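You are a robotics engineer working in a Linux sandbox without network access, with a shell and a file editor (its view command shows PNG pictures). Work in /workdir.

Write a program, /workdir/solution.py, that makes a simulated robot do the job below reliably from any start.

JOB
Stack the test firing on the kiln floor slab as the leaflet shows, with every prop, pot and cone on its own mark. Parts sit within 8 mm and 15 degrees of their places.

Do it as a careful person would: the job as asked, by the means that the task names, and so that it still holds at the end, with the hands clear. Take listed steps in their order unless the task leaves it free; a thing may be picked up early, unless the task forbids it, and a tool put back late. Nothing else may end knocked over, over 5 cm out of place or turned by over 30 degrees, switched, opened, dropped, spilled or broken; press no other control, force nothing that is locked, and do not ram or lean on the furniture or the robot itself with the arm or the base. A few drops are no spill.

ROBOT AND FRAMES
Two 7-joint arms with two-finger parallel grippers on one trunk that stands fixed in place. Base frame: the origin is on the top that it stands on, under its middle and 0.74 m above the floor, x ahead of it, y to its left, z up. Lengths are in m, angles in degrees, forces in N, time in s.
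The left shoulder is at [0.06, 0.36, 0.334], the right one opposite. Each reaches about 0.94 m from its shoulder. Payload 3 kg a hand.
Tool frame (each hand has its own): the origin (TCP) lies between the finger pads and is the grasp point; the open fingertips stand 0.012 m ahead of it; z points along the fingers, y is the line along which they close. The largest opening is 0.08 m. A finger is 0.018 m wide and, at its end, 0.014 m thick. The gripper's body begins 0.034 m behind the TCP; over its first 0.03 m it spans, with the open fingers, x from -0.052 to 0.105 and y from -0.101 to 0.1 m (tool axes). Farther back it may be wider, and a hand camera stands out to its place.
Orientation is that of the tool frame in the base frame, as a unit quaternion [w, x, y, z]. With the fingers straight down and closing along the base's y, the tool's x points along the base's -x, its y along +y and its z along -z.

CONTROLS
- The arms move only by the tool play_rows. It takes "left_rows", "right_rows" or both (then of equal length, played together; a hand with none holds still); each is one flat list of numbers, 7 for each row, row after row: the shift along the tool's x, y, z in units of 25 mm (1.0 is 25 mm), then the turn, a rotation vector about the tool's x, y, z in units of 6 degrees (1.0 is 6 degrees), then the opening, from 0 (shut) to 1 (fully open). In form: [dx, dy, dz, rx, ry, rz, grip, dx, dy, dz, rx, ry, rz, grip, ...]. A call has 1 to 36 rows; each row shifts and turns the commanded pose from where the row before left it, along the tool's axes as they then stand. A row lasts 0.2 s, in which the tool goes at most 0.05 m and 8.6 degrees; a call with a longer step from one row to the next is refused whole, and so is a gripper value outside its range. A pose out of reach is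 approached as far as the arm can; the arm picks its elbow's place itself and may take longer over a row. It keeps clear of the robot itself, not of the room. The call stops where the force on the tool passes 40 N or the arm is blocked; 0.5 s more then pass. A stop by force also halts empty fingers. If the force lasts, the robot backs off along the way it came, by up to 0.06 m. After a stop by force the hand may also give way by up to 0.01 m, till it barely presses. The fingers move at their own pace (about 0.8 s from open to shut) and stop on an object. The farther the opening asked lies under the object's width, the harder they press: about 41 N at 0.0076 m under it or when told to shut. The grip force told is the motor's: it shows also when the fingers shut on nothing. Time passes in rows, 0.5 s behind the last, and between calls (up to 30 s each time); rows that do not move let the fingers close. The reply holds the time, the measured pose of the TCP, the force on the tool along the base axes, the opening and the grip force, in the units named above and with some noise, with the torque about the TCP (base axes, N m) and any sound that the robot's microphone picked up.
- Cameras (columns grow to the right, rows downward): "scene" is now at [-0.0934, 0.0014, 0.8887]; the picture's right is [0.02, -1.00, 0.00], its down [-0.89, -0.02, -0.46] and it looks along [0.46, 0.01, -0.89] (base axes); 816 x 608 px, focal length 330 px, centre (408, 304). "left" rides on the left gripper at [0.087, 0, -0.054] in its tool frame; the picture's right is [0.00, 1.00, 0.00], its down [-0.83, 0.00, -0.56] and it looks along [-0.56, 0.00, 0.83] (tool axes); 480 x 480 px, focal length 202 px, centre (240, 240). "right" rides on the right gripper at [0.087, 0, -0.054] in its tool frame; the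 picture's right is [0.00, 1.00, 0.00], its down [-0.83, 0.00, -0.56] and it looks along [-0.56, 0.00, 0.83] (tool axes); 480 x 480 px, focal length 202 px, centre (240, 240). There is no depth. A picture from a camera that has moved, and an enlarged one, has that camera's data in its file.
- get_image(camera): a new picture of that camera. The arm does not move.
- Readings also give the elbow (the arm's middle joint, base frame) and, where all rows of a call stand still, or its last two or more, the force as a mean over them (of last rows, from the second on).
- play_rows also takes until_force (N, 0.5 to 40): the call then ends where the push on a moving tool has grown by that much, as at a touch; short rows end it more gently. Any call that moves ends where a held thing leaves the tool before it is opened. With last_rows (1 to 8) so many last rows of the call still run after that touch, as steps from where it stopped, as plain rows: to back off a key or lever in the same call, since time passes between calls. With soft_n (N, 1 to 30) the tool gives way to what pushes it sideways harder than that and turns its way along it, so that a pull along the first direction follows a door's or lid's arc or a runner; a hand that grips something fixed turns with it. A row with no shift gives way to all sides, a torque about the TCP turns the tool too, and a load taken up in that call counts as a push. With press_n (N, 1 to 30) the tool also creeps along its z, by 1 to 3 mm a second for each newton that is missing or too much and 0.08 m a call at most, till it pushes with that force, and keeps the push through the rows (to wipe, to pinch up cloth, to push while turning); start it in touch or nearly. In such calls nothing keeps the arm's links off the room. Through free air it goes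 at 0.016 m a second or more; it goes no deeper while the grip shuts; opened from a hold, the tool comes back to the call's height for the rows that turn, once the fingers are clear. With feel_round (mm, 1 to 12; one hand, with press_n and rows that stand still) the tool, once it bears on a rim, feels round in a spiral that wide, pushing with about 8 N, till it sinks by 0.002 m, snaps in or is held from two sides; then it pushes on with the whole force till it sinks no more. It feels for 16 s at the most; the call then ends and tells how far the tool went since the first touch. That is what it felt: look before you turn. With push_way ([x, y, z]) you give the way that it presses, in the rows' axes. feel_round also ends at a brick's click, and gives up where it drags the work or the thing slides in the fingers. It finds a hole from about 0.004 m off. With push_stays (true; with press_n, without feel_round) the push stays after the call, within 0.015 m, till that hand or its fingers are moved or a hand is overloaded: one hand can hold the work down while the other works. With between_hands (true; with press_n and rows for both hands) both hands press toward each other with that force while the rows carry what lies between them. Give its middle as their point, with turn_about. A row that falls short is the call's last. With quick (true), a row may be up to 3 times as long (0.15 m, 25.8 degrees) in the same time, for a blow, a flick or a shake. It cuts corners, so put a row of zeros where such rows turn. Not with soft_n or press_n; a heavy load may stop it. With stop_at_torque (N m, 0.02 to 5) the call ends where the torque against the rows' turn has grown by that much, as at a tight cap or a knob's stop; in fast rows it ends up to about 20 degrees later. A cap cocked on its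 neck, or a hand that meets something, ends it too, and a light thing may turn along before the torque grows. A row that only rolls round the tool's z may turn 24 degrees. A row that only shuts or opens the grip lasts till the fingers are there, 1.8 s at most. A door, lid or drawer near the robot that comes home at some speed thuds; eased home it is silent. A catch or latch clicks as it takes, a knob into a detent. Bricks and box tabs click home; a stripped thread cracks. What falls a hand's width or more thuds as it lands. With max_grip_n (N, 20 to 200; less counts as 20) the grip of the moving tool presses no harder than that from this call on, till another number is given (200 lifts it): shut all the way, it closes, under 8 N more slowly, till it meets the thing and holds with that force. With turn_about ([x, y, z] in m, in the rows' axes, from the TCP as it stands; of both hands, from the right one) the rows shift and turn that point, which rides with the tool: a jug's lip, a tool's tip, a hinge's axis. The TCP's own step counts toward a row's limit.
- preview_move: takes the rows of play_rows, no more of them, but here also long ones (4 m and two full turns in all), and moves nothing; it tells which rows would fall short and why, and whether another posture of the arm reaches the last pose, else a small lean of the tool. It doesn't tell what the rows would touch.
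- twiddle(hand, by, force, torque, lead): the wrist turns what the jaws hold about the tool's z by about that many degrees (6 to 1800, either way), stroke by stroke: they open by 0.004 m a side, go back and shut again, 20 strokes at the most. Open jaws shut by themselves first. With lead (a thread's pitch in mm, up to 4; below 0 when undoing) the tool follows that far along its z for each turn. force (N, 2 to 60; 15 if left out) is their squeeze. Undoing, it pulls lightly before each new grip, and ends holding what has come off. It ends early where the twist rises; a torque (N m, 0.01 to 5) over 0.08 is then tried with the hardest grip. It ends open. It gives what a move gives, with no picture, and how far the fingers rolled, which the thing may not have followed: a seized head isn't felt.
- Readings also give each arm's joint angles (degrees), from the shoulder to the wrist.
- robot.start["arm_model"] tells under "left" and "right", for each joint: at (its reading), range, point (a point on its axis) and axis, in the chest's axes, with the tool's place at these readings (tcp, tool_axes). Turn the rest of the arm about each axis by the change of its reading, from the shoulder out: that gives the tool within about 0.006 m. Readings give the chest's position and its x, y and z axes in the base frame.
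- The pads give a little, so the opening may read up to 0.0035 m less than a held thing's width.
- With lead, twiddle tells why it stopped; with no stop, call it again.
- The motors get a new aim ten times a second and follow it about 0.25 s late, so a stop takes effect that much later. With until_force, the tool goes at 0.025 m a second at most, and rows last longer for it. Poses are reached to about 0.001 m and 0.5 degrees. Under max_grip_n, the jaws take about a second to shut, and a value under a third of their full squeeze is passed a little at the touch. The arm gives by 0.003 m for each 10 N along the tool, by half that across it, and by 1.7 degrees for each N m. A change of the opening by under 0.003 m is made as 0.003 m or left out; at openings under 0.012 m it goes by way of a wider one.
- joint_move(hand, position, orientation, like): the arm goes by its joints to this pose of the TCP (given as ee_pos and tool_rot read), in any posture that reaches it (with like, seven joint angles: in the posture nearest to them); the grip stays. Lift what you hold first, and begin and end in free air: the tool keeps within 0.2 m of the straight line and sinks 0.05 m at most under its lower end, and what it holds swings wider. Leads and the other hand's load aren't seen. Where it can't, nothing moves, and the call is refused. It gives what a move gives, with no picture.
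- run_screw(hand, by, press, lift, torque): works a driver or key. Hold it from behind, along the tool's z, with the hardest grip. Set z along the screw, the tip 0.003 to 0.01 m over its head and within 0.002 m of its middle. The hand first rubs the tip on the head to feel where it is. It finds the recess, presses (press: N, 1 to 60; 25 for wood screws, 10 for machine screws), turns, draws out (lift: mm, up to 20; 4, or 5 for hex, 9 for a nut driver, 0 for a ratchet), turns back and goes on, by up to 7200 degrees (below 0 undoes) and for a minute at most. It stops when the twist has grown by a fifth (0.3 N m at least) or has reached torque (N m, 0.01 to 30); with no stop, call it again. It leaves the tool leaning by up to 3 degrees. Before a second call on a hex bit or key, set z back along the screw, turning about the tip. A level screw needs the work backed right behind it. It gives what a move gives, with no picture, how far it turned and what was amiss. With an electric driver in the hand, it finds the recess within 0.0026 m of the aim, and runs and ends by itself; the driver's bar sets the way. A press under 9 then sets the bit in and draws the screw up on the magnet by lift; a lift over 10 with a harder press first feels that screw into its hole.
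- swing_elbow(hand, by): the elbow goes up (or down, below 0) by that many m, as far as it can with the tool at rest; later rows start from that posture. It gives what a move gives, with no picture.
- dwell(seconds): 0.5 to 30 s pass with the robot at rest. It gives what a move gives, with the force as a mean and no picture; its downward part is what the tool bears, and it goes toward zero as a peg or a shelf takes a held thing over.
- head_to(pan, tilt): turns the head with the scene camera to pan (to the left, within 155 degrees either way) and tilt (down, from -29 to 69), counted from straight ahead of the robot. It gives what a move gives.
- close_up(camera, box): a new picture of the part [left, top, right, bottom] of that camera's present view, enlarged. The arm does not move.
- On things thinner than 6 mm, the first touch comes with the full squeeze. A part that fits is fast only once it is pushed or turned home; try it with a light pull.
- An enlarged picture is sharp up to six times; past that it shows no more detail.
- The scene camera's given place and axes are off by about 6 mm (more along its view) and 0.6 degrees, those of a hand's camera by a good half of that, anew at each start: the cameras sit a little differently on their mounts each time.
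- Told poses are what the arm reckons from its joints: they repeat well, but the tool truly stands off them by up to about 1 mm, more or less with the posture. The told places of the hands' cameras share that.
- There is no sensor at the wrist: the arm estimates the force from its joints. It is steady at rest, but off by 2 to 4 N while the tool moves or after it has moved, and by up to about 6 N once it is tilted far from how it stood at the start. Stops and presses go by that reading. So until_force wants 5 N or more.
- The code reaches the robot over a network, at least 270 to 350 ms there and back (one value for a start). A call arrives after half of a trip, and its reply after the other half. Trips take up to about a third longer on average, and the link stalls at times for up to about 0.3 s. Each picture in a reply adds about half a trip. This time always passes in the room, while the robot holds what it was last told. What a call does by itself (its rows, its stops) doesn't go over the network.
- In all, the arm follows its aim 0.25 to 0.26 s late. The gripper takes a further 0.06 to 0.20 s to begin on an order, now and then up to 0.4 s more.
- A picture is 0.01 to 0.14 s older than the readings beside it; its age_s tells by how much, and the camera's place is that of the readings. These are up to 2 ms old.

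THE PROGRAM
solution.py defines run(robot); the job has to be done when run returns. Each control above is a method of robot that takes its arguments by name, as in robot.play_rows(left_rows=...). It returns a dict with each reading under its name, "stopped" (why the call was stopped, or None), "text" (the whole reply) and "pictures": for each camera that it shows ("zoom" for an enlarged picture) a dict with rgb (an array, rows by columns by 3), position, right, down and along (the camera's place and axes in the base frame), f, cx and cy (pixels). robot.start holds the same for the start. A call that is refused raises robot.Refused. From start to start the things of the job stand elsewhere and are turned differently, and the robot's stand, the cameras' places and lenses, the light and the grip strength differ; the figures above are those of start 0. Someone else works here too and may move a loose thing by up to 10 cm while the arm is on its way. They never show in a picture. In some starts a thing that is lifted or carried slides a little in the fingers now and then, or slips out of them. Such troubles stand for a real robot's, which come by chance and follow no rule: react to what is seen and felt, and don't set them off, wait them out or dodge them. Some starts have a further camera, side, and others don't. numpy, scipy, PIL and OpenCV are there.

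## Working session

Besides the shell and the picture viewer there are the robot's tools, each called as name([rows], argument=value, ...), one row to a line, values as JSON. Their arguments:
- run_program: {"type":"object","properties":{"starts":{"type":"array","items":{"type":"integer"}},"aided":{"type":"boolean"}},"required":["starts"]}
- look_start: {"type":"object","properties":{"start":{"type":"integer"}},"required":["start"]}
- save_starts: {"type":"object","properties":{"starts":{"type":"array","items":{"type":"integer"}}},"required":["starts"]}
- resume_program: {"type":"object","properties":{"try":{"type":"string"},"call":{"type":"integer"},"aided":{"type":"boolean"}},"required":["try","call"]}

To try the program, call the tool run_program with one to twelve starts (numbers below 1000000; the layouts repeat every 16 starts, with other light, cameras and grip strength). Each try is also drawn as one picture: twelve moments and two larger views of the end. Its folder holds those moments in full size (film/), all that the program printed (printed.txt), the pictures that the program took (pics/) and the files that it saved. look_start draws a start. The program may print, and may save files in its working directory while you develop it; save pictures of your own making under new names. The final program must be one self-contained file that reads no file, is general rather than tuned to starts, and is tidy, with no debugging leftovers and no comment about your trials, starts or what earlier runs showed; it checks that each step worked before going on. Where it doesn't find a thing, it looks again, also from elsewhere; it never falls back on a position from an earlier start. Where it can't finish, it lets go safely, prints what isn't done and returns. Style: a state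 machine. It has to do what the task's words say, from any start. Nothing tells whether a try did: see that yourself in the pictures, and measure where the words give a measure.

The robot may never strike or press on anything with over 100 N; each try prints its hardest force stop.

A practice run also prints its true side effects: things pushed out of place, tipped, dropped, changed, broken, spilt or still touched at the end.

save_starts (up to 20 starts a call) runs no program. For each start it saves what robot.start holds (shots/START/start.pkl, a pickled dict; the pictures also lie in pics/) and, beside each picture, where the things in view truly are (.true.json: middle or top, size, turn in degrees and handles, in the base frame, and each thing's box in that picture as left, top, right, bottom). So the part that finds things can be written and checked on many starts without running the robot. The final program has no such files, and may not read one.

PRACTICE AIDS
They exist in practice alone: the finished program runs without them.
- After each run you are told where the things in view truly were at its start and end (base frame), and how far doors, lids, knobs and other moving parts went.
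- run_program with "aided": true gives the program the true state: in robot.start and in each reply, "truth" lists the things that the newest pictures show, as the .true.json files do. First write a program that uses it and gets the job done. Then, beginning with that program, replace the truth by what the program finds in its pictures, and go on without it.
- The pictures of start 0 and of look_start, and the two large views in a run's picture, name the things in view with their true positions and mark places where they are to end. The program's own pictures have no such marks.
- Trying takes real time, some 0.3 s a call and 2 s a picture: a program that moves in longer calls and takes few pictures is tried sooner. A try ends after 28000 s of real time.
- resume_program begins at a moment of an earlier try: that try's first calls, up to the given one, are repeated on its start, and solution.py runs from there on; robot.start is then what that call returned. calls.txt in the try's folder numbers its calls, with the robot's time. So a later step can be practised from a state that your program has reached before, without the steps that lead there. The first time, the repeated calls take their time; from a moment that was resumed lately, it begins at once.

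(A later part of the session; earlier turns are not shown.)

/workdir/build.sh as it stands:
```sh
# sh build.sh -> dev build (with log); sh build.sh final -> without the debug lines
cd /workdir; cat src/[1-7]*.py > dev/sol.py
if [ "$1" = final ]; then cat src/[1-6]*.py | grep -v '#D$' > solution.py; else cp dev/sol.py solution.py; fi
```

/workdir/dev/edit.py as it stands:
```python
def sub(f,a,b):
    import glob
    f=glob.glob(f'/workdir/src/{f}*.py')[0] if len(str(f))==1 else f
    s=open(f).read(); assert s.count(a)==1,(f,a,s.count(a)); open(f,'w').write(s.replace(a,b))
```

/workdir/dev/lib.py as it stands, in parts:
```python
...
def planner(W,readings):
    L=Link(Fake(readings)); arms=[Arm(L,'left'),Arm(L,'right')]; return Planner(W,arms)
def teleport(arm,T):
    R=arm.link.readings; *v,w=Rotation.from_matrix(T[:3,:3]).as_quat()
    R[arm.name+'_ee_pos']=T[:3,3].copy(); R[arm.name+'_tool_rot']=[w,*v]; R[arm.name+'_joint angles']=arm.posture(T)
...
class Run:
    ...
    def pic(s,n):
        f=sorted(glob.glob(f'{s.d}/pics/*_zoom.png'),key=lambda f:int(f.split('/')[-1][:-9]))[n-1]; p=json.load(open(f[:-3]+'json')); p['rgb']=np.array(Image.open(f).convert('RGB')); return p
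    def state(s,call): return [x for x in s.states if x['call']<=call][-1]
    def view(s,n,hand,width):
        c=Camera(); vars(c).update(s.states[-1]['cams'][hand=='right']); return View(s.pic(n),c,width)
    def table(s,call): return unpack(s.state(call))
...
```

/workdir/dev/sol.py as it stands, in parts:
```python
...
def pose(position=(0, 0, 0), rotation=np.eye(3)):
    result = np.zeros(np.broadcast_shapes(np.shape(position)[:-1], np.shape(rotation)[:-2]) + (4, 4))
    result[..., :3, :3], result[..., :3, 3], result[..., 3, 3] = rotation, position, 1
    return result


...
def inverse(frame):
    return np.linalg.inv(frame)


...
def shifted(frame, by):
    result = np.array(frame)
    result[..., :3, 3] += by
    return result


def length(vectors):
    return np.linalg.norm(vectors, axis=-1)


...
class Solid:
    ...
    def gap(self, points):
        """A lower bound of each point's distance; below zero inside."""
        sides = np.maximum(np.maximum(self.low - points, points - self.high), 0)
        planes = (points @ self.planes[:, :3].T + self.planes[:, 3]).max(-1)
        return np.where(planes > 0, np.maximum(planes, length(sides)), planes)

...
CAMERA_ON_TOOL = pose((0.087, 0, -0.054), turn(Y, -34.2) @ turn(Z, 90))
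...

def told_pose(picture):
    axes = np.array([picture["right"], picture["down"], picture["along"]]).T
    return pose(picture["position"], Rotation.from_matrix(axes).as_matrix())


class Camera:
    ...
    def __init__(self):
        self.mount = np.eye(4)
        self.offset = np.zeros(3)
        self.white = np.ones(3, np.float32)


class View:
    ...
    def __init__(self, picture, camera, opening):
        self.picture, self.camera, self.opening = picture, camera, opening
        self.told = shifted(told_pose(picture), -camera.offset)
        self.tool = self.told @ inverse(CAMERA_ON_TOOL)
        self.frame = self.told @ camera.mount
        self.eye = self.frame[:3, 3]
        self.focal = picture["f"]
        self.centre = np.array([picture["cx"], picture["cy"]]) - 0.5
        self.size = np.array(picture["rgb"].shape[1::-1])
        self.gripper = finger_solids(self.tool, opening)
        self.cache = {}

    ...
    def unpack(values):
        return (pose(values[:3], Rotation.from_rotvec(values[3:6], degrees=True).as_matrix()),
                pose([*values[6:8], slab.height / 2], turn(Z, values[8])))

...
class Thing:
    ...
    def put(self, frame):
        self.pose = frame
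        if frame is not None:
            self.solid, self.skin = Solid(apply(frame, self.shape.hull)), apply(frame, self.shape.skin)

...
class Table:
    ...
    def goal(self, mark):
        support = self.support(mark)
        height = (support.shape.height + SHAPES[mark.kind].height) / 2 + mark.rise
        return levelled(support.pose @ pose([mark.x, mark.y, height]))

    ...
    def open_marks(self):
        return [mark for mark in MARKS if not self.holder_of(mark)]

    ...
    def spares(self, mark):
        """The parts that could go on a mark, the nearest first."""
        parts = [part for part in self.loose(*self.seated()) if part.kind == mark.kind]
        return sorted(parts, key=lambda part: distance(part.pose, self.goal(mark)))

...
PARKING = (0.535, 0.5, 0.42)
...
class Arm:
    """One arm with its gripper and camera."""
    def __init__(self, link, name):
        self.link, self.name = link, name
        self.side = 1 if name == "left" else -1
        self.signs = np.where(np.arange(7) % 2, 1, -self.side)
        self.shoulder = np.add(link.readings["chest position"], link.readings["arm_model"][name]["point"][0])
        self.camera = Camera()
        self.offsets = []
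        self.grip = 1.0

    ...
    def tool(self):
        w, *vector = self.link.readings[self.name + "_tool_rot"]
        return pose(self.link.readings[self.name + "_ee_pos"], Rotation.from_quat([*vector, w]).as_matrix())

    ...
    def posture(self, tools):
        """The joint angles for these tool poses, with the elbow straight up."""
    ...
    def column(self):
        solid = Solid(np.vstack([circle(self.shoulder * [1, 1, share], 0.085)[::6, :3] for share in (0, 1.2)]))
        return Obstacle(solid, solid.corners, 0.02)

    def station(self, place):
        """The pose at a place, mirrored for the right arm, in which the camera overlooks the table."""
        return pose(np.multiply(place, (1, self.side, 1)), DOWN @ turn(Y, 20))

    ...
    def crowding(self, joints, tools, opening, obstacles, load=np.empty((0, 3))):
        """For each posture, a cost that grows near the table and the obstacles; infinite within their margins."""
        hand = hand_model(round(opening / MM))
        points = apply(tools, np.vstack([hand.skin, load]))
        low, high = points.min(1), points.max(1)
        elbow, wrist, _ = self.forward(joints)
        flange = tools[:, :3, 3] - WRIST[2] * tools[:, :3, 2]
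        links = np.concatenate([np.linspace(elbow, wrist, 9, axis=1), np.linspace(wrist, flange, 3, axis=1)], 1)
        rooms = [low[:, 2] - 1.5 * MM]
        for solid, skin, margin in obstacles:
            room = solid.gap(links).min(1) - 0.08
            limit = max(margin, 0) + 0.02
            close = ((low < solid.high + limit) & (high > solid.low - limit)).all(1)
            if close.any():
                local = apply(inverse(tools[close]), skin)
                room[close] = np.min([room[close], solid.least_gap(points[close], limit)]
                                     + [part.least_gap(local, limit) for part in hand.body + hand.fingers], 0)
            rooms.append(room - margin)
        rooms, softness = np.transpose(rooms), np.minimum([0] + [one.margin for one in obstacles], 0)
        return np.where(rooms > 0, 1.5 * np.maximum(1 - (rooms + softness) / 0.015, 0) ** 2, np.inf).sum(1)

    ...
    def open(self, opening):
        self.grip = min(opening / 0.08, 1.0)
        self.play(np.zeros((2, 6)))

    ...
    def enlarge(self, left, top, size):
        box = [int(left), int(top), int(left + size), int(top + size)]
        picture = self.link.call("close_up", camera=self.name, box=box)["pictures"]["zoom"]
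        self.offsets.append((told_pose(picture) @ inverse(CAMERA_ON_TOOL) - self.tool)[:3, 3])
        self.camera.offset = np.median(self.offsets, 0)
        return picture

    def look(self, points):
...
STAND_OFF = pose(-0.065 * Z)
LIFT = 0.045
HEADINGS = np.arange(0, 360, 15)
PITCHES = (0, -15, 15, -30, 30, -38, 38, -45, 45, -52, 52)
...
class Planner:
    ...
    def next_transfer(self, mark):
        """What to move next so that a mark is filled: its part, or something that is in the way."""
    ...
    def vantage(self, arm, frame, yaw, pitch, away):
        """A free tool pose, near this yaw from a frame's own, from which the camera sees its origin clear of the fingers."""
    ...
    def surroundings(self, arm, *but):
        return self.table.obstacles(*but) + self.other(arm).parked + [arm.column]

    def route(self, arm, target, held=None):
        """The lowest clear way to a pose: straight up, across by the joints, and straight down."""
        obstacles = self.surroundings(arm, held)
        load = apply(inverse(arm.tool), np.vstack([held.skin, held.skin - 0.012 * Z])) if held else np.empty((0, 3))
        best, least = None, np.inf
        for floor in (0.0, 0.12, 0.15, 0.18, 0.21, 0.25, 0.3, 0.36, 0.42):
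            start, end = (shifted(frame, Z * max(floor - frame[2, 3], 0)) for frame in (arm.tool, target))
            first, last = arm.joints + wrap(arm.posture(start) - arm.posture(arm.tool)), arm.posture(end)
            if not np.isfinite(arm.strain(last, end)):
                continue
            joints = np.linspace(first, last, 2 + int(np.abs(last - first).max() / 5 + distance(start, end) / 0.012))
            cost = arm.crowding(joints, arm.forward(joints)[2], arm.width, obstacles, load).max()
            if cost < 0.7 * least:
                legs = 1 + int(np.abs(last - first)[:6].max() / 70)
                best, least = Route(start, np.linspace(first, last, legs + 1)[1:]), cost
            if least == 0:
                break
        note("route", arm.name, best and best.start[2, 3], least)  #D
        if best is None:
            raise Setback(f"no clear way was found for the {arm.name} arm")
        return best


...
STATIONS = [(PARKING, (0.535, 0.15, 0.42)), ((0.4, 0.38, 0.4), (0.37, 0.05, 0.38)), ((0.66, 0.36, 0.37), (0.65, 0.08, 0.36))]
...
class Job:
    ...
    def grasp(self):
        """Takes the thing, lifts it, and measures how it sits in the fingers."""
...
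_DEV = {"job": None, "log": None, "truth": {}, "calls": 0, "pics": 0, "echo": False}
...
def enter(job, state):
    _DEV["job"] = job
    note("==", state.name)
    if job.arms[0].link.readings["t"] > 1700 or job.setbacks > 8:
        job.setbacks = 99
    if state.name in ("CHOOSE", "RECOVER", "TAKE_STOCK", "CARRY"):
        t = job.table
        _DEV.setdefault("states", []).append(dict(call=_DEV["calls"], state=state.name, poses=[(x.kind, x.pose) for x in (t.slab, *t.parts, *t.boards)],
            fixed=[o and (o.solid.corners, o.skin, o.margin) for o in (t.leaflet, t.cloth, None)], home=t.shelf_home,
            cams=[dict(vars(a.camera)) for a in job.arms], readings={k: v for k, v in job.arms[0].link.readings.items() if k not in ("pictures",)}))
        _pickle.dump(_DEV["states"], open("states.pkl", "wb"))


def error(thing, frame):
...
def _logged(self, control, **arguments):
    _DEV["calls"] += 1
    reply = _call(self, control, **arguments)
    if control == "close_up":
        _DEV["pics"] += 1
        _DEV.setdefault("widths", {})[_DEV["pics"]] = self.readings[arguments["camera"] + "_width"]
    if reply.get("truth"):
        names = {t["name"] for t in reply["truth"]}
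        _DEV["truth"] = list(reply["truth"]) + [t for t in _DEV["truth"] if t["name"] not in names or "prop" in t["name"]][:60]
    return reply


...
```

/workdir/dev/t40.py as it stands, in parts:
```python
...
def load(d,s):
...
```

```bash
cd /workdir && sed -n 1,140p src/1_shapes.py && sed -n 278,292p src/3_table.py
```

```text
"""Stacks the test firing on the kiln floor slab, in the order of the leaflet.

Things are found by fitting their known shapes to edges in the hand cameras' pictures.
Every grasp and path is checked against a model of the table's contents, and every
placing is looked at afterwards. The state machine is the class Job at the end.

Poses are 4 x 4 matrices in the base frame; lengths are in m and angles in degrees.
"""
from collections import namedtuple
from enum import Enum, auto
from functools import cached_property, lru_cache
from itertools import chain, islice, product

import cv2
import numpy as np
from scipy.optimize import least_squares
from scipy.spatial import ConvexHull
from scipy.spatial.transform import Rotation

MM = 0.001
X, Y, Z = np.eye(3)


# ---------------------------------------------------------------- geometry

def pose(position=(0, 0, 0), rotation=np.eye(3)):
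    result = np.zeros(np.broadcast_shapes(np.shape(position)[:-1], np.shape(rotation)[:-2]) + (4, 4))
    result[..., :3, :3], result[..., :3, 3], result[..., 3, 3] = rotation, position, 1
    return result


def turn(axis, degrees):
    return Rotation.from_rotvec(np.multiply.outer(np.radians(degrees), axis)).as_matrix()


def inverse(frame):
    return np.linalg.inv(frame)


def apply(frame, points):
    """Points given in a frame (or in each of a stack of frames), in the frame's parent."""
    return points @ np.swapaxes(frame[..., :3, :3], -1, -2) + frame[..., None, :3, 3]


def shifted(frame, by):
    result = np.array(frame)
    result[..., :3, 3] += by
    return result


def length(vectors):
    return np.linalg.norm(vectors, axis=-1)


def unit(vectors):
    return vectors / np.maximum(length(vectors), 1e-12)[..., None]


def dot(a, b):
    return np.sum(a * b, axis=-1)


def angle(a, b):
    return np.degrees(np.arccos(np.clip(dot(unit(a), unit(b)), -1, 1)))


def wrap(degrees, middle=0.0):
    return (degrees - middle + 180) % 360 - 180 + middle


def heading(vector):
    return np.degrees(np.arctan2(vector[..., 1], vector[..., 0]))


def swing(a, b):
    """The least rotation that takes direction a to direction b."""
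    return turn(unit(np.cross(a, b) + 1e-9 * Y), angle(a, b))


def levelled(frame):
    return pose(frame[:3, 3], swing(frame[:3, 2], np.copysign(Z, frame[2, 2])) @ frame[:3, :3])


def distance(a, b):
    return length(a[..., :3, 3] - b[..., :3, 3])


def grid(*axes):
    return np.stack(np.meshgrid(*axes, indexing="ij"), -1).reshape(-1, len(axes)).astype(float)


def spaced(start, end, gap):
    return np.linspace(start, end, int(np.ceil(np.linalg.norm(np.subtract(end, start)) / gap)) + 1)


def padded(points, margin):
    return (points[:, None] + grid(*[(-margin, margin)] * 3)).reshape(-1, 3)


class Solid:
    """A convex body, held as the planes around it."""

    def __init__(self, points):
        self.hull = ConvexHull(points)
        self.corners = points[self.hull.vertices]
        self.planes = np.unique(self.hull.equations.round(5), axis=0)
        self.low, self.high = points.min(0), points.max(0)

    @cached_property
    def sides(self):
        return ConvexHull(self.corners[:, :2]).equations

    def ribs(self, gap):
        """Points along the edges."""
        pairs = np.unique(np.sort(self.hull.simplices[:, [[0, 1], [1, 2], [2, 0]]].reshape(-1, 2)), axis=0)
        return np.vstack([self.corners] + [spaced(a, b, gap)[1:-1] for a, b in self.hull.points[pairs]])

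    def gap(self, points):
        """A lower bound of each point's distance; below zero inside."""
        sides = np.maximum(np.maximum(self.low - points, points - self.high), 0)
        planes = (points @ self.planes[:, :3].T + self.planes[:, 3]).max(-1)
        return np.where(planes > 0, np.maximum(planes, length(sides)), planes)

    def least_gap(self, clouds, limit):
        """The least gap of each cloud of points, or the limit where all are farther off."""
        gaps = np.full(clouds.shape[:-1], float(limit))
        close = ((clouds > self.low - limit) & (clouds < self.high + limit)).all(-1)
        gaps[close] = self.gap(clouds[close])
        return gaps.min(-1)

    def covers(self, points, margin=0.0):
        """Which points lie within the outline, seen from above."""
        return (points[:, :2] @ self.sides[:, :2].T + self.sides[:, 2]).max(1) < margin

    def hides(self, points, eye):
        rays = eye - points
        start = points @ self.planes[:, :3].T + self.planes[:, 3] - 0.6 * MM
        slope = unit(rays) @ self.planes[:, :3].T + 1e-12
        enter = np.where(slope < 0, -start / slope, -np.inf).max(1)
        leave = np.where(slope > 0, -start / slope, np.inf).min(1)

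    def realign(self, support, view):
        """Corrects a support and what is on it by a new measure; tells whether it may still be in its place."""
        sighting = fit(support.shape, support.pose, [view], SLIDING, self.blockers(support))
        note("realign", support.kind, sighting, (sighting.pose - support.pose)[:3, 3] / MM, error(support, sighting.pose))  #D
        if worth(sighting) > 0.5:
            change = sighting.pose @ inverse(support.pose)
            for thing in self.riders(support):
                thing.put(change @ thing.pose)
        return (worth(sighting) > 0.35 or sighting.seen < 0.4) and support in (self.slab, *self.seated())

    def find_leaflet(self, views):
        """The leaflet leans back on its stand and faces the slab."""
        shape, lean = SHAPES["leaflet"], turn(Y, LEAFLET_LEAN)
        behind = levelled(self.slab.pose) @ pose([-0.22, 0, shape.rest_height(lean) - self.slab.pose[2, 3]], lean)
```

```bash
cd /workdir && sh build.sh && PYTHONPATH=dev python3 dev/t46.py 2>&1 | tail -30; PYTHONPATH=dev python3 dev/t45.py 2>&1 | head -14; nproc
```

```text
Traceback (most recent call last):
  File "/workdir/dev/t46.py", line 1, in <module>
    from lib import *
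  File "/workdir/dev/lib.py", line 2, in <module>
    from sol import *
  File "/workdir/dev/sol.py", line 14, in <module>
    import cv2
ModuleNotFoundError: No module named 'cv2'
Traceback (most recent call last):
  File "/workdir/dev/t45.py", line 1, in <module>
    from lib import *
  File "/workdir/dev/lib.py", line 2, in <module>
    from sol import *
  File "/workdir/dev/sol.py", line 14, in <module>
    import cv2
ModuleNotFoundError: No module named 'cv2'
2
```

```bash
cd /workdir && echo $PYTHONPATH; python3 dev/t46.py 2>&1 | tail -30; python3 dev/t45.py 2>&1 | head -14
```

```text
015_start2 150 149  the held thing left the too 
   first [ 12.  33.   0. 111.  -0.  36.  12.] end [ 38.  18.   0. 131.  -0.  30.  68.] 
   stop [ 30.  24.  -1. 124.   1.  32.  48.] lin [ 29.  23.   0. 124.  -0.  33.  48.] 0.65 
    (555.5 -85.9 104.3 yaw160 tilt179.9@23) (554.1 -86.5 104.3 yaw161 tilt179.9@-127) chord [ 544.75 -101.99  102.86]
016_start35 84 83  the held thing left the too 
   first [ 25.  39.   1. 102.  -1.  39. -18.] end [ 47.  22.   0. 132.   0.  27. -88.] 
   stop [ 34.  32.   1. 115.  -1.  33. -48.] lin [ 34.  32.   1. 115.  -1.  34. -48.] 0.43 
    (552.9 11.0 75.9 yaw96 tilt179.9@-117) (554.0 11.8 77.5 yaw96 tilt179.9@152) chord [549.73  28.48  76.19]
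018_start2004 337 336  the held thing left the too 
   first [64. 53.  1. 76. 14. 59. 56.] end [  45.   59.    0.   68.   -6.   39. -161.] 
   stop [60. 71.  1. 41. -2. 83. -4.] lin [58. 55.  1. 74.  9. 53. -4.] 0.28 
    (435.8 283.9 68.6 yaw-115 tilt165.3@-115) (423.7 286.5 68.9 yaw-122 tilt172.0@158) chord [417.71 274.52  72.81]
030_start9604 387 386  the arm was blocked (upper  
   first [64. 53.  2. 76. 14. 59. 56.] end [  53.   61.    0.   64.   -9.   41. -152.] 
   stop [ 62.  74.   0.  32.  -3.  88. -11.] lin [ 60.  56.   1.  72.   7.  53. -12.] 0.33 
    (419.0 300.3 85.3 yaw-107 tilt165.2@-107) (410.6 301.0 68.2 yaw-112 tilt173.6@154) chord [406.66 295.6   73.15]
78 b,a,res mean [ 0.    0.02  0.37 -0.38  0.03  0.52  0.16] 
std [0.63 0.66 0.67 0.38 0.09 0.36 0.02] 
max [1.08 1.11 1.39 2.54 0.29 2.4  0.24]
start [63.6 52.9  1.6 75.9 14.4 58.6 56.3] (333.3 302.7 70.0 yaw180 tilt164.9@-180)
stop tool [0.4187, 0.3009, 0.0862] elbow [0.212, -0.0711, 0.339] t: 641.4
left_ee_pos: [0.5349, 0.4999, 0.42]
left_tool_rot: [-0.173, 0.002, 0.985, -0.001]
left_wrist_force: [2.9, 0.2, -0.9]
left_moment: [0.07, 0.4, -0.12]
left_width: 0.0232
left_grip_force: 0.1
left_joint angles: [-7.7, 0.9, -6.7, 102.0, -4.8, 96.5, -14.3]
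left_elbow: [0.1449, 0.3809, 0.6491]
ri
stop [ 62.  74.   0.  32.  -3.  88. -11.] elbow [ 0.21 -0.07  0.34] gap 0.076 0.078 (419.0 300.3 85.3 yaw-107 tilt165.2@-107)
lin [64. 53.  2. 76. 14. 59. 56.] elbow [ 0.19 -0.09  0.46] gap 0.14 0.124 (332.8 303.1 69.9 yaw-180 tilt165.0@-180)
lin [62. 54.  1. 74. 11. 56. 22.] elbow [ 0.2  -0.09  0.45] gap 0.138 0.128 (372.8 302.7 68.4 yaw-145 tilt169.6@172)
```

```bash
cd /workdir && python3 dev/t45.py 2>&1 | tail -24 | cut -c1-170; cat > dev/t47.py <<'EOF'
from lib import *
R=Run('030_start8052')
fs=sorted(glob.glob(f'{R.d}/pics/*_zoom.json'),key=lambda f:int(f.split('/')[-1][:-10]))
for f in fs[:4]:
    p=json.load(open(f)); print(p['position'],p['right'],p['along'])
print(R.states[3]['readings']['left_ee_pos'],R.states[3]['readings']['left_tool_rot'])
P=np.array([s['readings']['right_ee_pos'] for s in R.states]); Q=np.array([s['readings']['right_tool_rot'] for s in R.states])
k=length(P-[.535,-.5,.42])<.003
np.set_printoptions(precision=4); print(np.c_[P[k]*1000,Q[k]][:14])
EOF
python3 dev/t47.py
```

```text
030_start8052
   left base [ 0.18  0.13 -3.56] tool [1.94 0.18 2.99] rot base [0.05 0.07 0.07] cam [ 0.06  0.04 -0.09]
   left base [-2.19 -0.01 -2.62] tool [ 2.12 -0.57  2.62] rot base [-0.01  0.08  0.07] cam [ 0.08  0.02 -0.08]
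   left base [-2.17 -1.4  -3.02] tool [ 2.46 -0.78  3.02] rot base [0.08 0.05 0.05] cam [0.03 0.1  0.01]
   left base [ 0.71  1.6  -2.41] tool [1.61 0.7  2.4 ] rot base [-0.09  0.05  0.14] cam [-0.09  0.04 -0.14]
   left base [-1.17  1.15 -2.77] tool [ 1.64 -0.02  2.77] rot base [-0.09  0.03  0.  ] cam [-0.04 -0.07 -0.05]
   left base [ 1.72  1.22 -2.79] tool [1.93 0.85 2.79] rot base [0.06 0.13 0.05] cam [-0.02 -0.09 -0.12]
   left base [-0.48  1.34 -2.83] tool [1.41 0.27 2.82] rot base [0.05 0.09 0.04] cam [ 0.09 -0.03 -0.07]
030_start9604
   left base [ 0.8  -3.25 -1.41] tool [-2.15  0.42  2.9 ] rot base [-0.15  0.08 -0.08] cam [-0.14 -0.11 -0.05]
   left base [ 2.02 -0.52 -2.36] tool [-1.93 -0.8   2.36] rot base [-0.12  0.01 -0.05] cam [ 0.03 -0.12 -0.02]
   left base [ 2.16 -0.3  -2.47] tool [-2.01 -0.84  2.47] rot base [-0.03 -0.03 -0.05] cam [-0.02 -0.06  0.02]
   left base [ 0.38 -2.42 -2.22] tool [-2.42  0.4   2.22] rot base [ 0.03  0.01 -0.08] cam [ 0.03 -0.05  0.06]
   left base [ 0.68 -2.54 -2.35] tool [-2.56  0.65  2.34] rot base [ 0.03  0.11 -0.08] cam [ 0.03 -0.14 -0.  ]
   left base [ 1.89 -1.87 -2.9 ] tool [-2.66 -0.02  2.89] rot base [-0.09  0.04 -0.06] cam [-0.04 -0.1  -0.  ]
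   left base [-0.13 -2.28 -2.49] tool [-2.03  1.02  2.5 ] rot base [-0.05  0.09 -0.05] cam [-0.09 -0.07  0.01]
030_start9621
   left base [ 0.8  -1.39 -0.84] tool [-1.42  0.75  0.84] rot base [ 0.05  0.03 -0.01] cam [ 0.06 -0.03 -0.01]
   left base [ 0.82 -1.06 -0.54] tool [-1.03  0.97  0.29] rot base [-0.01 -0.01 -0.05] cam [-0.01 -0.01  0.05]
   left base [ 1.    0.11 -0.84] tool [-0.36 -0.95  0.84] rot base [-0.01  0.07  0.01] cam [0.03 0.06 0.03]
   left base [ 0.89 -0.7  -0.73] tool [-0.9   0.67  0.73] rot base [-0.02  0.09  0.02] cam [ 0.   -0.07 -0.07]
   left base [ 0.97 -0.92 -1.13] tool [-1.28  0.39  1.12] rot base [-0.03 -0.02  0.06] cam [-0.04  0.03 -0.05]
   left base [ 0.86 -0.49 -0.66] tool [-0.87 -0.46  0.66] rot base [0.02 0.   0.05] cam [ 0.    0.05 -0.02]
   left base [ 0.57 -0.84 -0.68] tool [0.01 0.94 0.78] rot base [-0.1   0.11  0.03] cam [-0.14  0.01 -0.04]
[0.472, -0.1487, 0.5012] [-0.0026, 1.0, -0.0001] [0.2451, 0.0006, -0.9695]
[0.472, -0.1487, 0.5012] [-0.0026, 1.0, -0.0001] [0.2451, 0.0006, -0.9695]
[0.472, -0.1487, 0.5012] [-0.0026, 1.0, -0.0001] [0.2451, 0.0006, -0.9695]
[0.472, -0.1487, 0.5012] [-0.0026, 1.0, -0.0001] [0.2451, 0.0006, -0.9695]
[0.5354, 0.4999, 0.4201] [-0.174, 0.001, 0.985, 0.0]
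[[ 534.7   -499.9    420.1     -0.173    0.002    0.985    0.002]
 [ 534.8   -499.8    420.1     -0.173    0.002    0.985    0.002]
 [ 534.7   -499.8    420.1     -0.173    0.002    0.985    0.002]
 [ 534.9   -500.3    420.5     -0.175   -0.001    0.985   -0.001]
 [ 534.9   -500.3    420.5     -0.175   -0.001    0.985   -0.001]
 [ 535.    -500.2    420.5     -0.175   -0.001    0.985   -0.001]
 [ 535.    -500.2    420.6     -0.175   -0.001    0.985   -0.001]
 [ 534.9   -500.3    420.5     -0.175   -0.001    0.985   -0.001]
 [ 534.9   -500.2    420.6     -0.175   -0.001    0.985   -0.001]
 [ 534.8   -500.     420.2     -0.173    0.       0.985    0.002]
 [ 534.7   -500.     420.2     -0.173    0.       0.985    0.002]
 [ 534.7   -500.     420.2     -0.172    0.001    0.985    0.   ]
 [ 534.7   -500.     420.2     -0.172    0.001    0.985    0.   ]
 [ 534.8   -499.9    420.2     -0.172    0.001    0.985    0.   ]]
```

```bash
cd /workdir && cp dev/sol.py dev/sol_030.py && cat > dev/e1.py <<'EOF'
from edit import sub
sub(2,'''def told_pose(picture):
    axes = np.array([picture["right"], picture["down"], picture["along"]]).T
    return pose(picture["position"], Rotation.from_matrix(axes).as_matrix())
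''','''def tool_pose(picture):
    """The tool's pose when a picture was taken; the camera's axes are told more finely than the tool's."""
    axes = np.array([picture["right"], picture["down"], picture["along"]]).T
    return pose(picture["tcp"], Rotation.from_matrix(axes @ CAMERA_ON_TOOL[:3, :3].T).as_matrix())
''')
sub(2,'''        self.offset = np.zeros(3)
''','')
sub(2,'''        self.told = shifted(told_pose(picture), -camera.offset)
        self.tool = self.told @ inverse(CAMERA_ON_TOOL)
''','''        self.tool = tool_pose(picture)
        self.told = self.tool @ CAMERA_ON_TOOL
''')
sub(4,'''        self.offsets = []
''','')
sub(4,'''        self.offsets.append((told_pose(picture) @ inverse(CAMERA_ON_TOOL) - self.tool)[:3, 3])
        self.camera.offset = np.median(self.offsets, 0)
        return picture
''','''        return {**picture, "tcp": self.tool[:3, 3]}
''')
sub(4,'''        links = np.concatenate([np.linspace(elbow, wrist, 9, axis=1), np.linspace(wrist, flange, 3, axis=1)], 1)
''','''        links = np.concatenate([np.linspace(a, b, count, axis=1)[:, 1:]
                                for a, b, count in ((self.shoulder, elbow, 7), (elbow, wrist, 9), (wrist, flange, 3))], 1)
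        radii = np.interp(np.arange(links.shape[1]), (5, 10), (0.1, 0.08))
''')
sub(4,'''            room = solid.gap(links).min(1) - 0.08
''','''            # The upper arm grows out of its own column, so only what lies beyond the elbow can meet that.
            room = (solid.gap(links) - radii)[:, 8 * (solid is self.column.solid):].min(1)
''')
sub(5,'''np.abs(last - first)[:6].max() / 70)''','''np.abs(last - first).max() / LONGEST_LEG)''')
sub(5,'''HEADINGS = np.arange''','''# Over no more than this turn of any joint, the robot keeps close to the path that was checked.
LONGEST_LEG = 55
HEADINGS = np.arange''')
sub(7,'''        _pickle.dump(_DEV["states"], open("states.pkl", "wb"))
''','''        _pickle.dump(_DEV["states"], open("states.pkl", "wb"))
    _pickle.dump(_DEV.get("tcps"), open("tcps.pkl", "wb"))
''')
sub(7,'''        _DEV.setdefault("widths", {})''','''        _DEV.setdefault("tcps", {})[_DEV["pics"]] = self.readings[arguments["camera"] + "_ee_pos"]
        _DEV.setdefault("widths", {})''')
sub('/workdir/dev/lib.py',"p['rgb']=np.array(Image.open(f).convert('RGB')); return p","""p['rgb']=np.array(Image.open(f).convert('RGB'))
        t=s.d+'/tcps.pkl'; p['tcp']=np.zeros(3)
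        p['tcp']=np.array(pickle.load(open(t,'rb'))[n]) if os.path.exists(t) else np.array(p['position'])-tool_pose(p)[:3,:3]@CAMERA_ON_TOOL[:3,3]
        return p""")
EOF
python3 dev/e1.py && sh build.sh && cat > dev/t48.py <<'EOF'
# plans with the old and the new arm model
from lib import *
import sol_030 as old
new_crowd=Arm.crowding
seen=set()
for r in sorted(glob.glob('runs/030_*')+glob.glob('runs/025_*')+glob.glob('runs/01[6-9]_*'),reverse=True):
    lay=int(r.split('start')[1])%16
    if lay in seen or lay%2!=int(sys.argv[1]): continue
    seen.add(lay); R=Run(r[5:]); n=d=0; t0=time.time()
    for s in R.states:
        if s['state']!='CHOOSE': continue
        W=unpack(s); marks=W.open_marks()
        if not marks or not W.spares(marks[0]): continue
        out=[]
        for f in (old.Arm.crowding,new_crowd):
            Arm.crowding=f; P=planner(W,s['readings']); out.append(P.next_transfer(marks[0]))
        n+=1
        if fmt(out[0])!=fmt(out[1]): d+=1; print('  ',s['call'],fmt(out[0]),'\n      ',fmt(out[1]))
    print(r,lay,n,'plans',d,'differ',round(time.time()-t0),flush=True)
EOF
(timeout 560 python3 dev/t48.py 0 > dev/o1.txt 2>&1 &  timeout 560 python3 dev/t48.py 1 > dev/o2.txt 2>&1; wait); cat dev/o1.txt dev/o2.txt
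```

```text
   179 <left shelf cost 0.4 pitch 0 at [46.5 0.0 -3.3] open 69 goal (455.3 -14.8 82.0 yaw-9 tilt0.0) MARK> 
       <left shelf cost 0.5 pitch 0 at [0.0 46.5 -3.3] open 69 goal (455.3 -14.8 82.0 yaw-9 tilt0.0) MARK>
   185 <left shelf cost 0.4 pitch 0 at [46.5 0.0 -3.3] open 69 goal (455.3 -14.8 82.0 yaw-9 tilt0.0) MARK> 
       <left shelf cost 0.5 pitch 0 at [0.0 46.5 -3.3] open 69 goal (455.3 -14.8 82.0 yaw-9 tilt0.0) MARK>
   335 <right red cost 2.6 pitch 15 at [-4.0 -0.0 13.0] open 48 goal (511.4 236.4 26.4 yaw-30 tilt81.0@-29) spot> 
       <right red cost 3.4 pitch 15 at [-4.0 -0.0 13.0] open 48 goal (511.4 236.4 26.4 yaw-0 tilt81.0@1) spot>
runs/030_start9684 4 16 plans 3 differ 47
runs/025_start4046 14 13 plans 0 differ 18
   206 <right teal cost 0.9 pitch 0 at [0.0 -0.0 -5.5] open 23 goal (514.5 36.0 120.1 yaw0 tilt0.0) MARK> 
       <left teal cost 1.0 pitch 0 at [0.0 -0.0 -5.5] open 23 goal (514.5 36.0 120.1 yaw-30 tilt0.0) MARK>
runs/025_start4040 8 13 plans 1 differ 18
runs/025_start4034 2 14 plans 0 differ 18
   72 <right green cost 1.2 pitch -15 at [-0.0 0.0 -4.8] open 44 goal (400.3 29.6 41.5 yaw150 tilt0.0) MARK> 
       <left green cost 1.4 pitch -15 at [-0.0 0.0 -4.8] open 44 goal (400.3 29.6 41.5 yaw-0 tilt0.0) MARK>
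   153 <left shelf cost 0.4 pitch 0 at [46.5 0.0 -3.3] open 69 goal (422.0 79.1 82.0 yaw6 tilt0.0) MARK> 
       <left shelf cost 0.6 pitch 0 at [0.0 46.5 -3.3] open 69 goal (422.0 79.1 82.0 yaw6 tilt0.0) MARK>
   159 <left shelf cost 0.4 pitch 0 at [46.5 0.0 -3.3] open 69 goal (422.0 79.1 82.0 yaw6 tilt0.0) MARK> 
       <left shelf cost 0.6 pitch 0 at [0.0 46.5 -3.3] open 69 goal (422.0 79.1 82.0 yaw6 tilt0.0) MARK>
   273 <left yellow cost 6.6 pitch 45 at [0.0 0.0 5.0] open 44 goal (585.6 151.8 21.0 yaw-60 tilt0.0) spot> 
       <left yellow cost 6.6 pitch 45 at [0.0 0.0 5.0] open 44 goal (585.6 151.8 21.0 yaw60 tilt0.0) spot>
runs/025_start4026 10 14 plans 4 differ 22
   170 <left shelf cost 0.4 pitch 0 at [46.5 0.0 -3.3] open 69 goal (454.7 24.4 82.0 yaw-7 tilt0.0) MARK> 
       <left shelf cost 0.5 pitch 0 at [0.0 46.5 -3.3] open 69 goal (454.7 24.4 82.0 yaw-7 tilt0.0) MARK>
   176 <left shelf cost 0.4 pitch 0 at [46.5 0.0 -3.3] open 69 goal (454.7 24.4 82.0 yaw-7 tilt0.0) MARK> 
       <left shelf cost 0.5 pitch 0 at [0.0 46.5 -3.3] open 69 goal (454.7 24.4 82.0 yaw-7 tilt0.0) MARK>
runs/019_start3020 12 14 plans 2 differ 14
runs/018_start2006 6 15 plans 0 differ 23
   72 <left green cost 1.2 pitch 15 at [0.0 0.0 -4.8] open 44 goal (309.8 72.5 41.5 yaw-45 tilt0.0) MARK> 
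       <left green cost 1.3 pitch -15 at [0.0 0.0 -4.8] open 44 goal (309.8 72.5 41.5 yaw-120 tilt0.0) MARK>
runs/018_start2000 0 13 plans 1 differ 16
   75 <left green cost 9.5 pitch 38 at [-4.0 -0.0 -4.8] open 44 goal (454.1 301.2 26.2 yaw179 tilt90.0@-91) spot> 
       <left green cost 9.6 pitch 38 at [-4.0 -0.0 -4.8] open 44 goal (454.1 301.2 26.2 yaw179 tilt90.0@-91) spot>
   95 <right green cost 4.5 pitch -30 at [-4.0 0.0 -4.8] open 44 goal (593.0 -267.7 32.5 yaw119 tilt0.0) spot> 
       <right green cost 4.7 pitch -30 at [-4.0 0.0 -4.8] open 44 goal (593.0 -267.7 32.5 yaw119 tilt0.0) spot>
   260 <right teal cost 0.9 pitch 0 at [0.0 -0.0 -5.5] open 23 goal (510.9 30.9 120.5 yaw75 tilt0.0) MARK> 
       <left teal cost 0.9 pitch 0 at [0.0 -0.0 -5.5] open 23 goal (510.9 30.9 120.5 yaw45 tilt0.0) MARK>
runs/030_start9677 13 15 plans 3 differ 55
   302 <left yellow cost 3.6 pitch 0 at [-4.0 -0.0 0.0] open 44 goal (611.4 309.6 26.0 yaw-5 tilt90.0@85) spot> 
       <left yellow cost 3.7 pitch 0 at [-4.0 -0.0 0.0] open 44 goal (611.4 309.6 26.0 yaw-5 tilt90.0@85) spot>
   321 <left yellow cost 3.5 pitch -30 at [-4.0 0.0 0.0] open 44 goal (432.2 309.6 30.0 yaw-125 tilt0.0) spot> 
       <left yellow cost 3.5 pitch -30 at [-4.0 0.0 0.0] open 44 goal (551.7 309.6 30.0 yaw-95 tilt0.0) spot>
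   342 <right yellow cost 0.4 pitch 0 at [0.0 0.0 0.0] open 44 goal (422.9 64.2 106.2 yaw-65 tilt0.0) MARK> 
       <left yellow cost 0.8 pitch 15 at [0.0 0.0 0.0] open 44 goal (422.9 64.2 106.2 yaw160 tilt0.0) MARK>
runs/030_start9657 9 16 plans 3 differ 63
   97 <left prop cost 0.2 pitch 0 at [0.0 0.0 13.0] open 38 goal (394.0 3.3 48.0 yaw-135 tilt0.0) MARK> 
       <right prop cost 0.3 pitch 0 at [0.0 0.0 13.0] open 38 goal (394.0 3.3 48.0 yaw60 tilt0.0) MARK>
   192 <right holder cost 2.6 pitch 0 at [0.0 0.0 3.7] open 38 goal (495.7 13.6 93.7 yaw6 tilt0.0) MARK> 
       <right holder cost 2.8 pitch 0 at [0.0 0.0 3.7] open 38 goal (495.7 13.6 93.7 yaw6 tilt0.0) MARK>
   284 <right yellow cost 5.8 pitch 30 at [-4.0 0.0 0.0] open 44 goal (510.5 304.4 26.0 yaw92 tilt90.0@2) spot> 
       <left yellow cost 6.0 pitch 30 at [-4.0 0.0 0.0] open 44 goal (510.5 304.4 26.0 yaw-148 tilt90.0@122) spot>
   313 <left yellow cost 3.6 pitch -30 at [-4.0 -0.0 0.0] open 44 goal (510.5 304.4 30.0 yaw-119 tilt0.0) spot> 
       <left yellow cost 3.7 pitch -30 at [-4.0 -0.0 0.0] open 44 goal (510.5 304.4 30.0 yaw-119 tilt0.0) spot>
runs/030_start9639 7 16 plans 4 differ 50
   293 <left yellow cost 3.6 pitch -30 at [-4.0 -0.0 0.0] open 44 goal (473.1 300.0 30.0 yaw-123 tilt0.0) spot> 
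       <left yellow cost 4.0 pitch -30 at [-4.0 -0.0 0.0] open 44 goal (473.1 300.0 30.0 yaw-123 tilt0.0) spot>
   313 <right yellow cost 0.4 pitch 0 at [0.0 0.0 0.0] open 44 goal (451.4 48.2 106.4 yaw-78 tilt0.0) MARK> 
       <left yellow cost 0.8 pitch 15 at [0.0 0.0 0.0] open 44 goal (451.4 48.2 106.4 yaw147 tilt0.0) MARK>
runs/030_start9621 5 15 plans 2 differ 43
   235 <right teal cost 0.9 pitch 0 at [0.0 0.0 -5.5] open 23 goal (509.7 30.1 119.9 yaw-120 tilt0.0) MARK> 
       <left teal cost 0.9 pitch 0 at [0.0 0.0 -5.5] open 23 goal (509.7 30.1 119.9 yaw-135 tilt0.0) MARK>
   305 <right yellow cost 0.4 pitch 0 at [0.0 0.0 0.0] open 44 goal (441.0 54.2 106.1 yaw30 tilt0.0) MARK> 
       <left yellow cost 0.8 pitch 15 at [0.0 0.0 0.0] open 44 goal (441.0 54.2 106.1 yaw-45 tilt0.0) MARK>
runs/025_start4065 1 14 plans 2 differ 18
   98 <left prop cost 0.1 pitch 0 at [0.0 0.0 13.0] open 38 goal (414.3 -33.6 48.0 yaw-60 tilt0.0) MARK> 
       <right prop cost 0.3 pitch 0 at [0.0 0.0 13.0] open 38 goal (414.3 -33.6 48.0 yaw60 tilt0.0) MARK>
   258 <left shelf cost 0.4 pitch 0 at [46.5 0.0 -3.3] open 69 goal (469.4 -26.4 82.0 yaw6 tilt0.0) MARK> 
       <left shelf cost 0.4 pitch 0 at [44.9 12.0 -3.3] open 69 goal (469.4 -26.4 82.0 yaw6 tilt0.0) MARK>
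runs/025_start4015 15 15 plans 2 differ 14
runs/025_start3019 11 13 plans 0 differ 11
runs/019_start3011 3 14 plans 0 differ 14
```

```bash
cd /workdir && cat > dev/t49.py <<'EOF'
from lib import *
import sol_030 as old
G={}
for r in sorted(glob.glob('runs/030_*')+glob.glob('runs/025_*')+glob.glob('runs/01[6-9]_*'),reverse=True):
    lay=int(r.split('start')[1])%16; R=Run(r[5:]); s=R.states[-1]; W=unpack(s); P=planner(W,s['readings'])
    G.setdefault(lay,[]).append([round(float(W.leaflet.solid.gap(a.shoulder[None])[0]),2) for a in P.arms])
print({k:np.min(v,0).tolist() for k,v in sorted(G.items())})
new=Arm.crowding
for r,c in (('030_start9684',179),('030_start9639',97),('025_start4015',98),('025_start4040',206),('025_start4026',72)):
    R=Run(r); s=R.state(c); W=unpack(s); Arm.crowding=old.Arm.crowding; P=planner(W,s['readings']); t=P.next_transfer(W.open_marks()[0]); arm=t.arm
    for T in (t.thing.pose@t.grasp,t.goal@t.grasp):
        j=arm.posture(T[None]); print(r,j.round(0),[ (k,old.Arm.crowding(arm,j,T[None],t.grip.opening,[o]).round(2),new(arm,j,T[None],t.grip.opening,[o]).round(2)) for k,o in enumerate(P.surroundings(arm,t.thing)[::-1]) if abs(new(arm,j,T[None],t.grip.opening,[o])-old.Arm.crowding(arm,j,T[None],t.grip.opening,[o]))>.005])
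EOF
python3 dev/t49.py
```

```text
{0: [0.15, 0.38], 1: [0.17, 0.17], 2: [0.17, 0.18], 3: [0.17, 0.17], 4: [0.17, 0.17], 5: [0.18, 0.16], 6: [0.18, 0.16], 7: [0.15, 0.19], 8: [0.18, 0.15], 9: [0.15, 0.2], 10: [0.12, 0.21], 11: [0.14, 0.28], 12: [0.16, 0.18], 13: [0.17, 0.16], 14: [0.17, 0.17], 15: [0.16, 0.18]}
030_start9684 [[ 53.  62.   0.  66.   0.  52. -37.]] [(8, array([0.]), array([0.58]))]
030_start9684 [[ 41.  29.   0. 120.   0.  32. -58.]] []
030_start9639 [[49. 61.  0. 64. -0. 55. 94.]] [(8, array([0.]), array([0.68]))]
030_start9639 [[ 47.  20.   0. 139.  -0.  21. -43.]] []
025_start4015 [[36. 63.  0. 62. -0. 55. 21.]] [(8, array([0.]), array([0.28]))]
025_start4015 [[ 48.  25.   0. 131.  -0.  24. -27.]] []
025_start4040 [[ 47.  66.   0.  59.  -0.  56. -58.]] [(8, array([0.]), array([inf]))]
025_start4040 [[ 41.  27.   0. 116.  -0.  37. -64.]] []
025_start4026 [[ 58.  66.   0.  62. -15.  42.  54.]] [(8, array([0.]), array([1.08]))]
025_start4026 [[  47.   29.    0.  126.   24.   34. -139.]] []
```

```bash
cd /workdir && cat > dev/e1.py <<'EOF'
from edit import sub
sub(4,'(5, 10), (0.1, 0.08))','(0, 5, 10), (0.07, 0.1, 0.08))')
EOF
python3 dev/e1.py && sh build.sh && cat > dev/t50.py <<'EOF'
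# every planned transfer must also have routes: park -> hover, lifted -> over goal, back to park; also vantages
from lib import *
seen=set()
for r in sorted(glob.glob('runs/030_*')+glob.glob('runs/025_*')+glob.glob('runs/01[6-9]_*'),reverse=True):
    lay=int(r.split('start')[1])%16
    if lay in seen or lay%2!=int(sys.argv[1]): continue
    seen.add(lay); R=Run(r[5:]); n=0; legs=0; worst=0; t0=time.time()
    for s in R.states:
        if s['state']!='CHOOSE': continue
        W=unpack(s); marks=W.open_marks(); P=planner(W,s['readings'])
        try:
            if n==0 or not marks:
                for arm in P.arms:
                    teleport(arm,arm.station(PARKING))
                    for T in ([P.vantage(arm,W.slab.pose,y,p,.235) for y,p in ((-70,0),(0,20),(70,0))] if marks else [P.vantage(arm,shifted(W.slab.pose,.06*Z),y,-30,.25) for y in (-130,130)])+[arm.station(x) for pair in STATIONS for x in pair]:
                        P.route(arm,T); teleport(arm,T)
            if not marks or not W.spares(marks[0]): continue
            for arm in P.arms: teleport(arm,arm.station(PARKING))
            t=P.next_transfer(marks[0]); n+=1
            if t is None: print('NONE',r,s['call']); continue
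            arm=t.arm; worst=max(worst,t.cost); arm.link.readings[arm.name+'_width']=t.grip.opening
            legs+=len(P.route(arm,t.thing.pose@t.grasp@STAND_OFF).joints)
            teleport(arm,shifted(t.thing.pose@t.grasp,LIFT*Z)); t.thing.put(shifted(t.thing.pose,LIFT*Z))
            legs+=len(P.route(arm,shifted(t.goal@t.grasp,LIFT*Z),t.thing).joints)
            t.thing.put(t.goal); teleport(arm,t.goal@t.grasp@STAND_OFF); P.route(arm,arm.station(PARKING))
        except Setback as e: print('SETBACK',r,s['call'],e)
    print(r,lay,n,'plans; legs',legs,'worst',round(worst,1),round(time.time()-t0),flush=True)
EOF
(timeout 560 python3 dev/t50.py 0 > dev/o1.txt 2>&1 &  timeout 560 python3 dev/t50.py 1 > dev/o2.txt 2>&1; wait); cat dev/o1.txt dev/o2.txt
```

```text
runs/030_start9684 4 16 plans; legs 63 worst 3.5 21
runs/025_start4046 14 13 plans; legs 44 worst 4.4 9
runs/025_start4040 8 13 plans; legs 42 worst 2.6 10
runs/025_start4034 2 14 plans; legs 49 worst 8.3 9
runs/025_start4026 10 14 plans; legs 54 worst 6.6 12
runs/019_start3020 12 14 plans; legs 46 worst 6.9 8
runs/018_start2006 6 15 plans; legs 50 worst 6.4 12
runs/018_start2000 0 13 plans; legs 42 worst 2.8 9
runs/030_start9677 13 15 plans; legs 48 worst 9.6 25
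runs/030_start9657 9 16 plans; legs 59 worst 5.1 29
runs/030_start9639 7 16 plans; legs 61 worst 5.8 24
runs/030_start9621 5 15 plans; legs 53 worst 5.0 21
runs/025_start4065 1 14 plans; legs 49 worst 8.8 9
runs/025_start4015 15 15 plans; legs 54 worst 7.9 8
runs/025_start3019 11 13 plans; legs 40 worst 2.9 7
runs/019_start3011 3 14 plans; legs 48 worst 5.4 11
```

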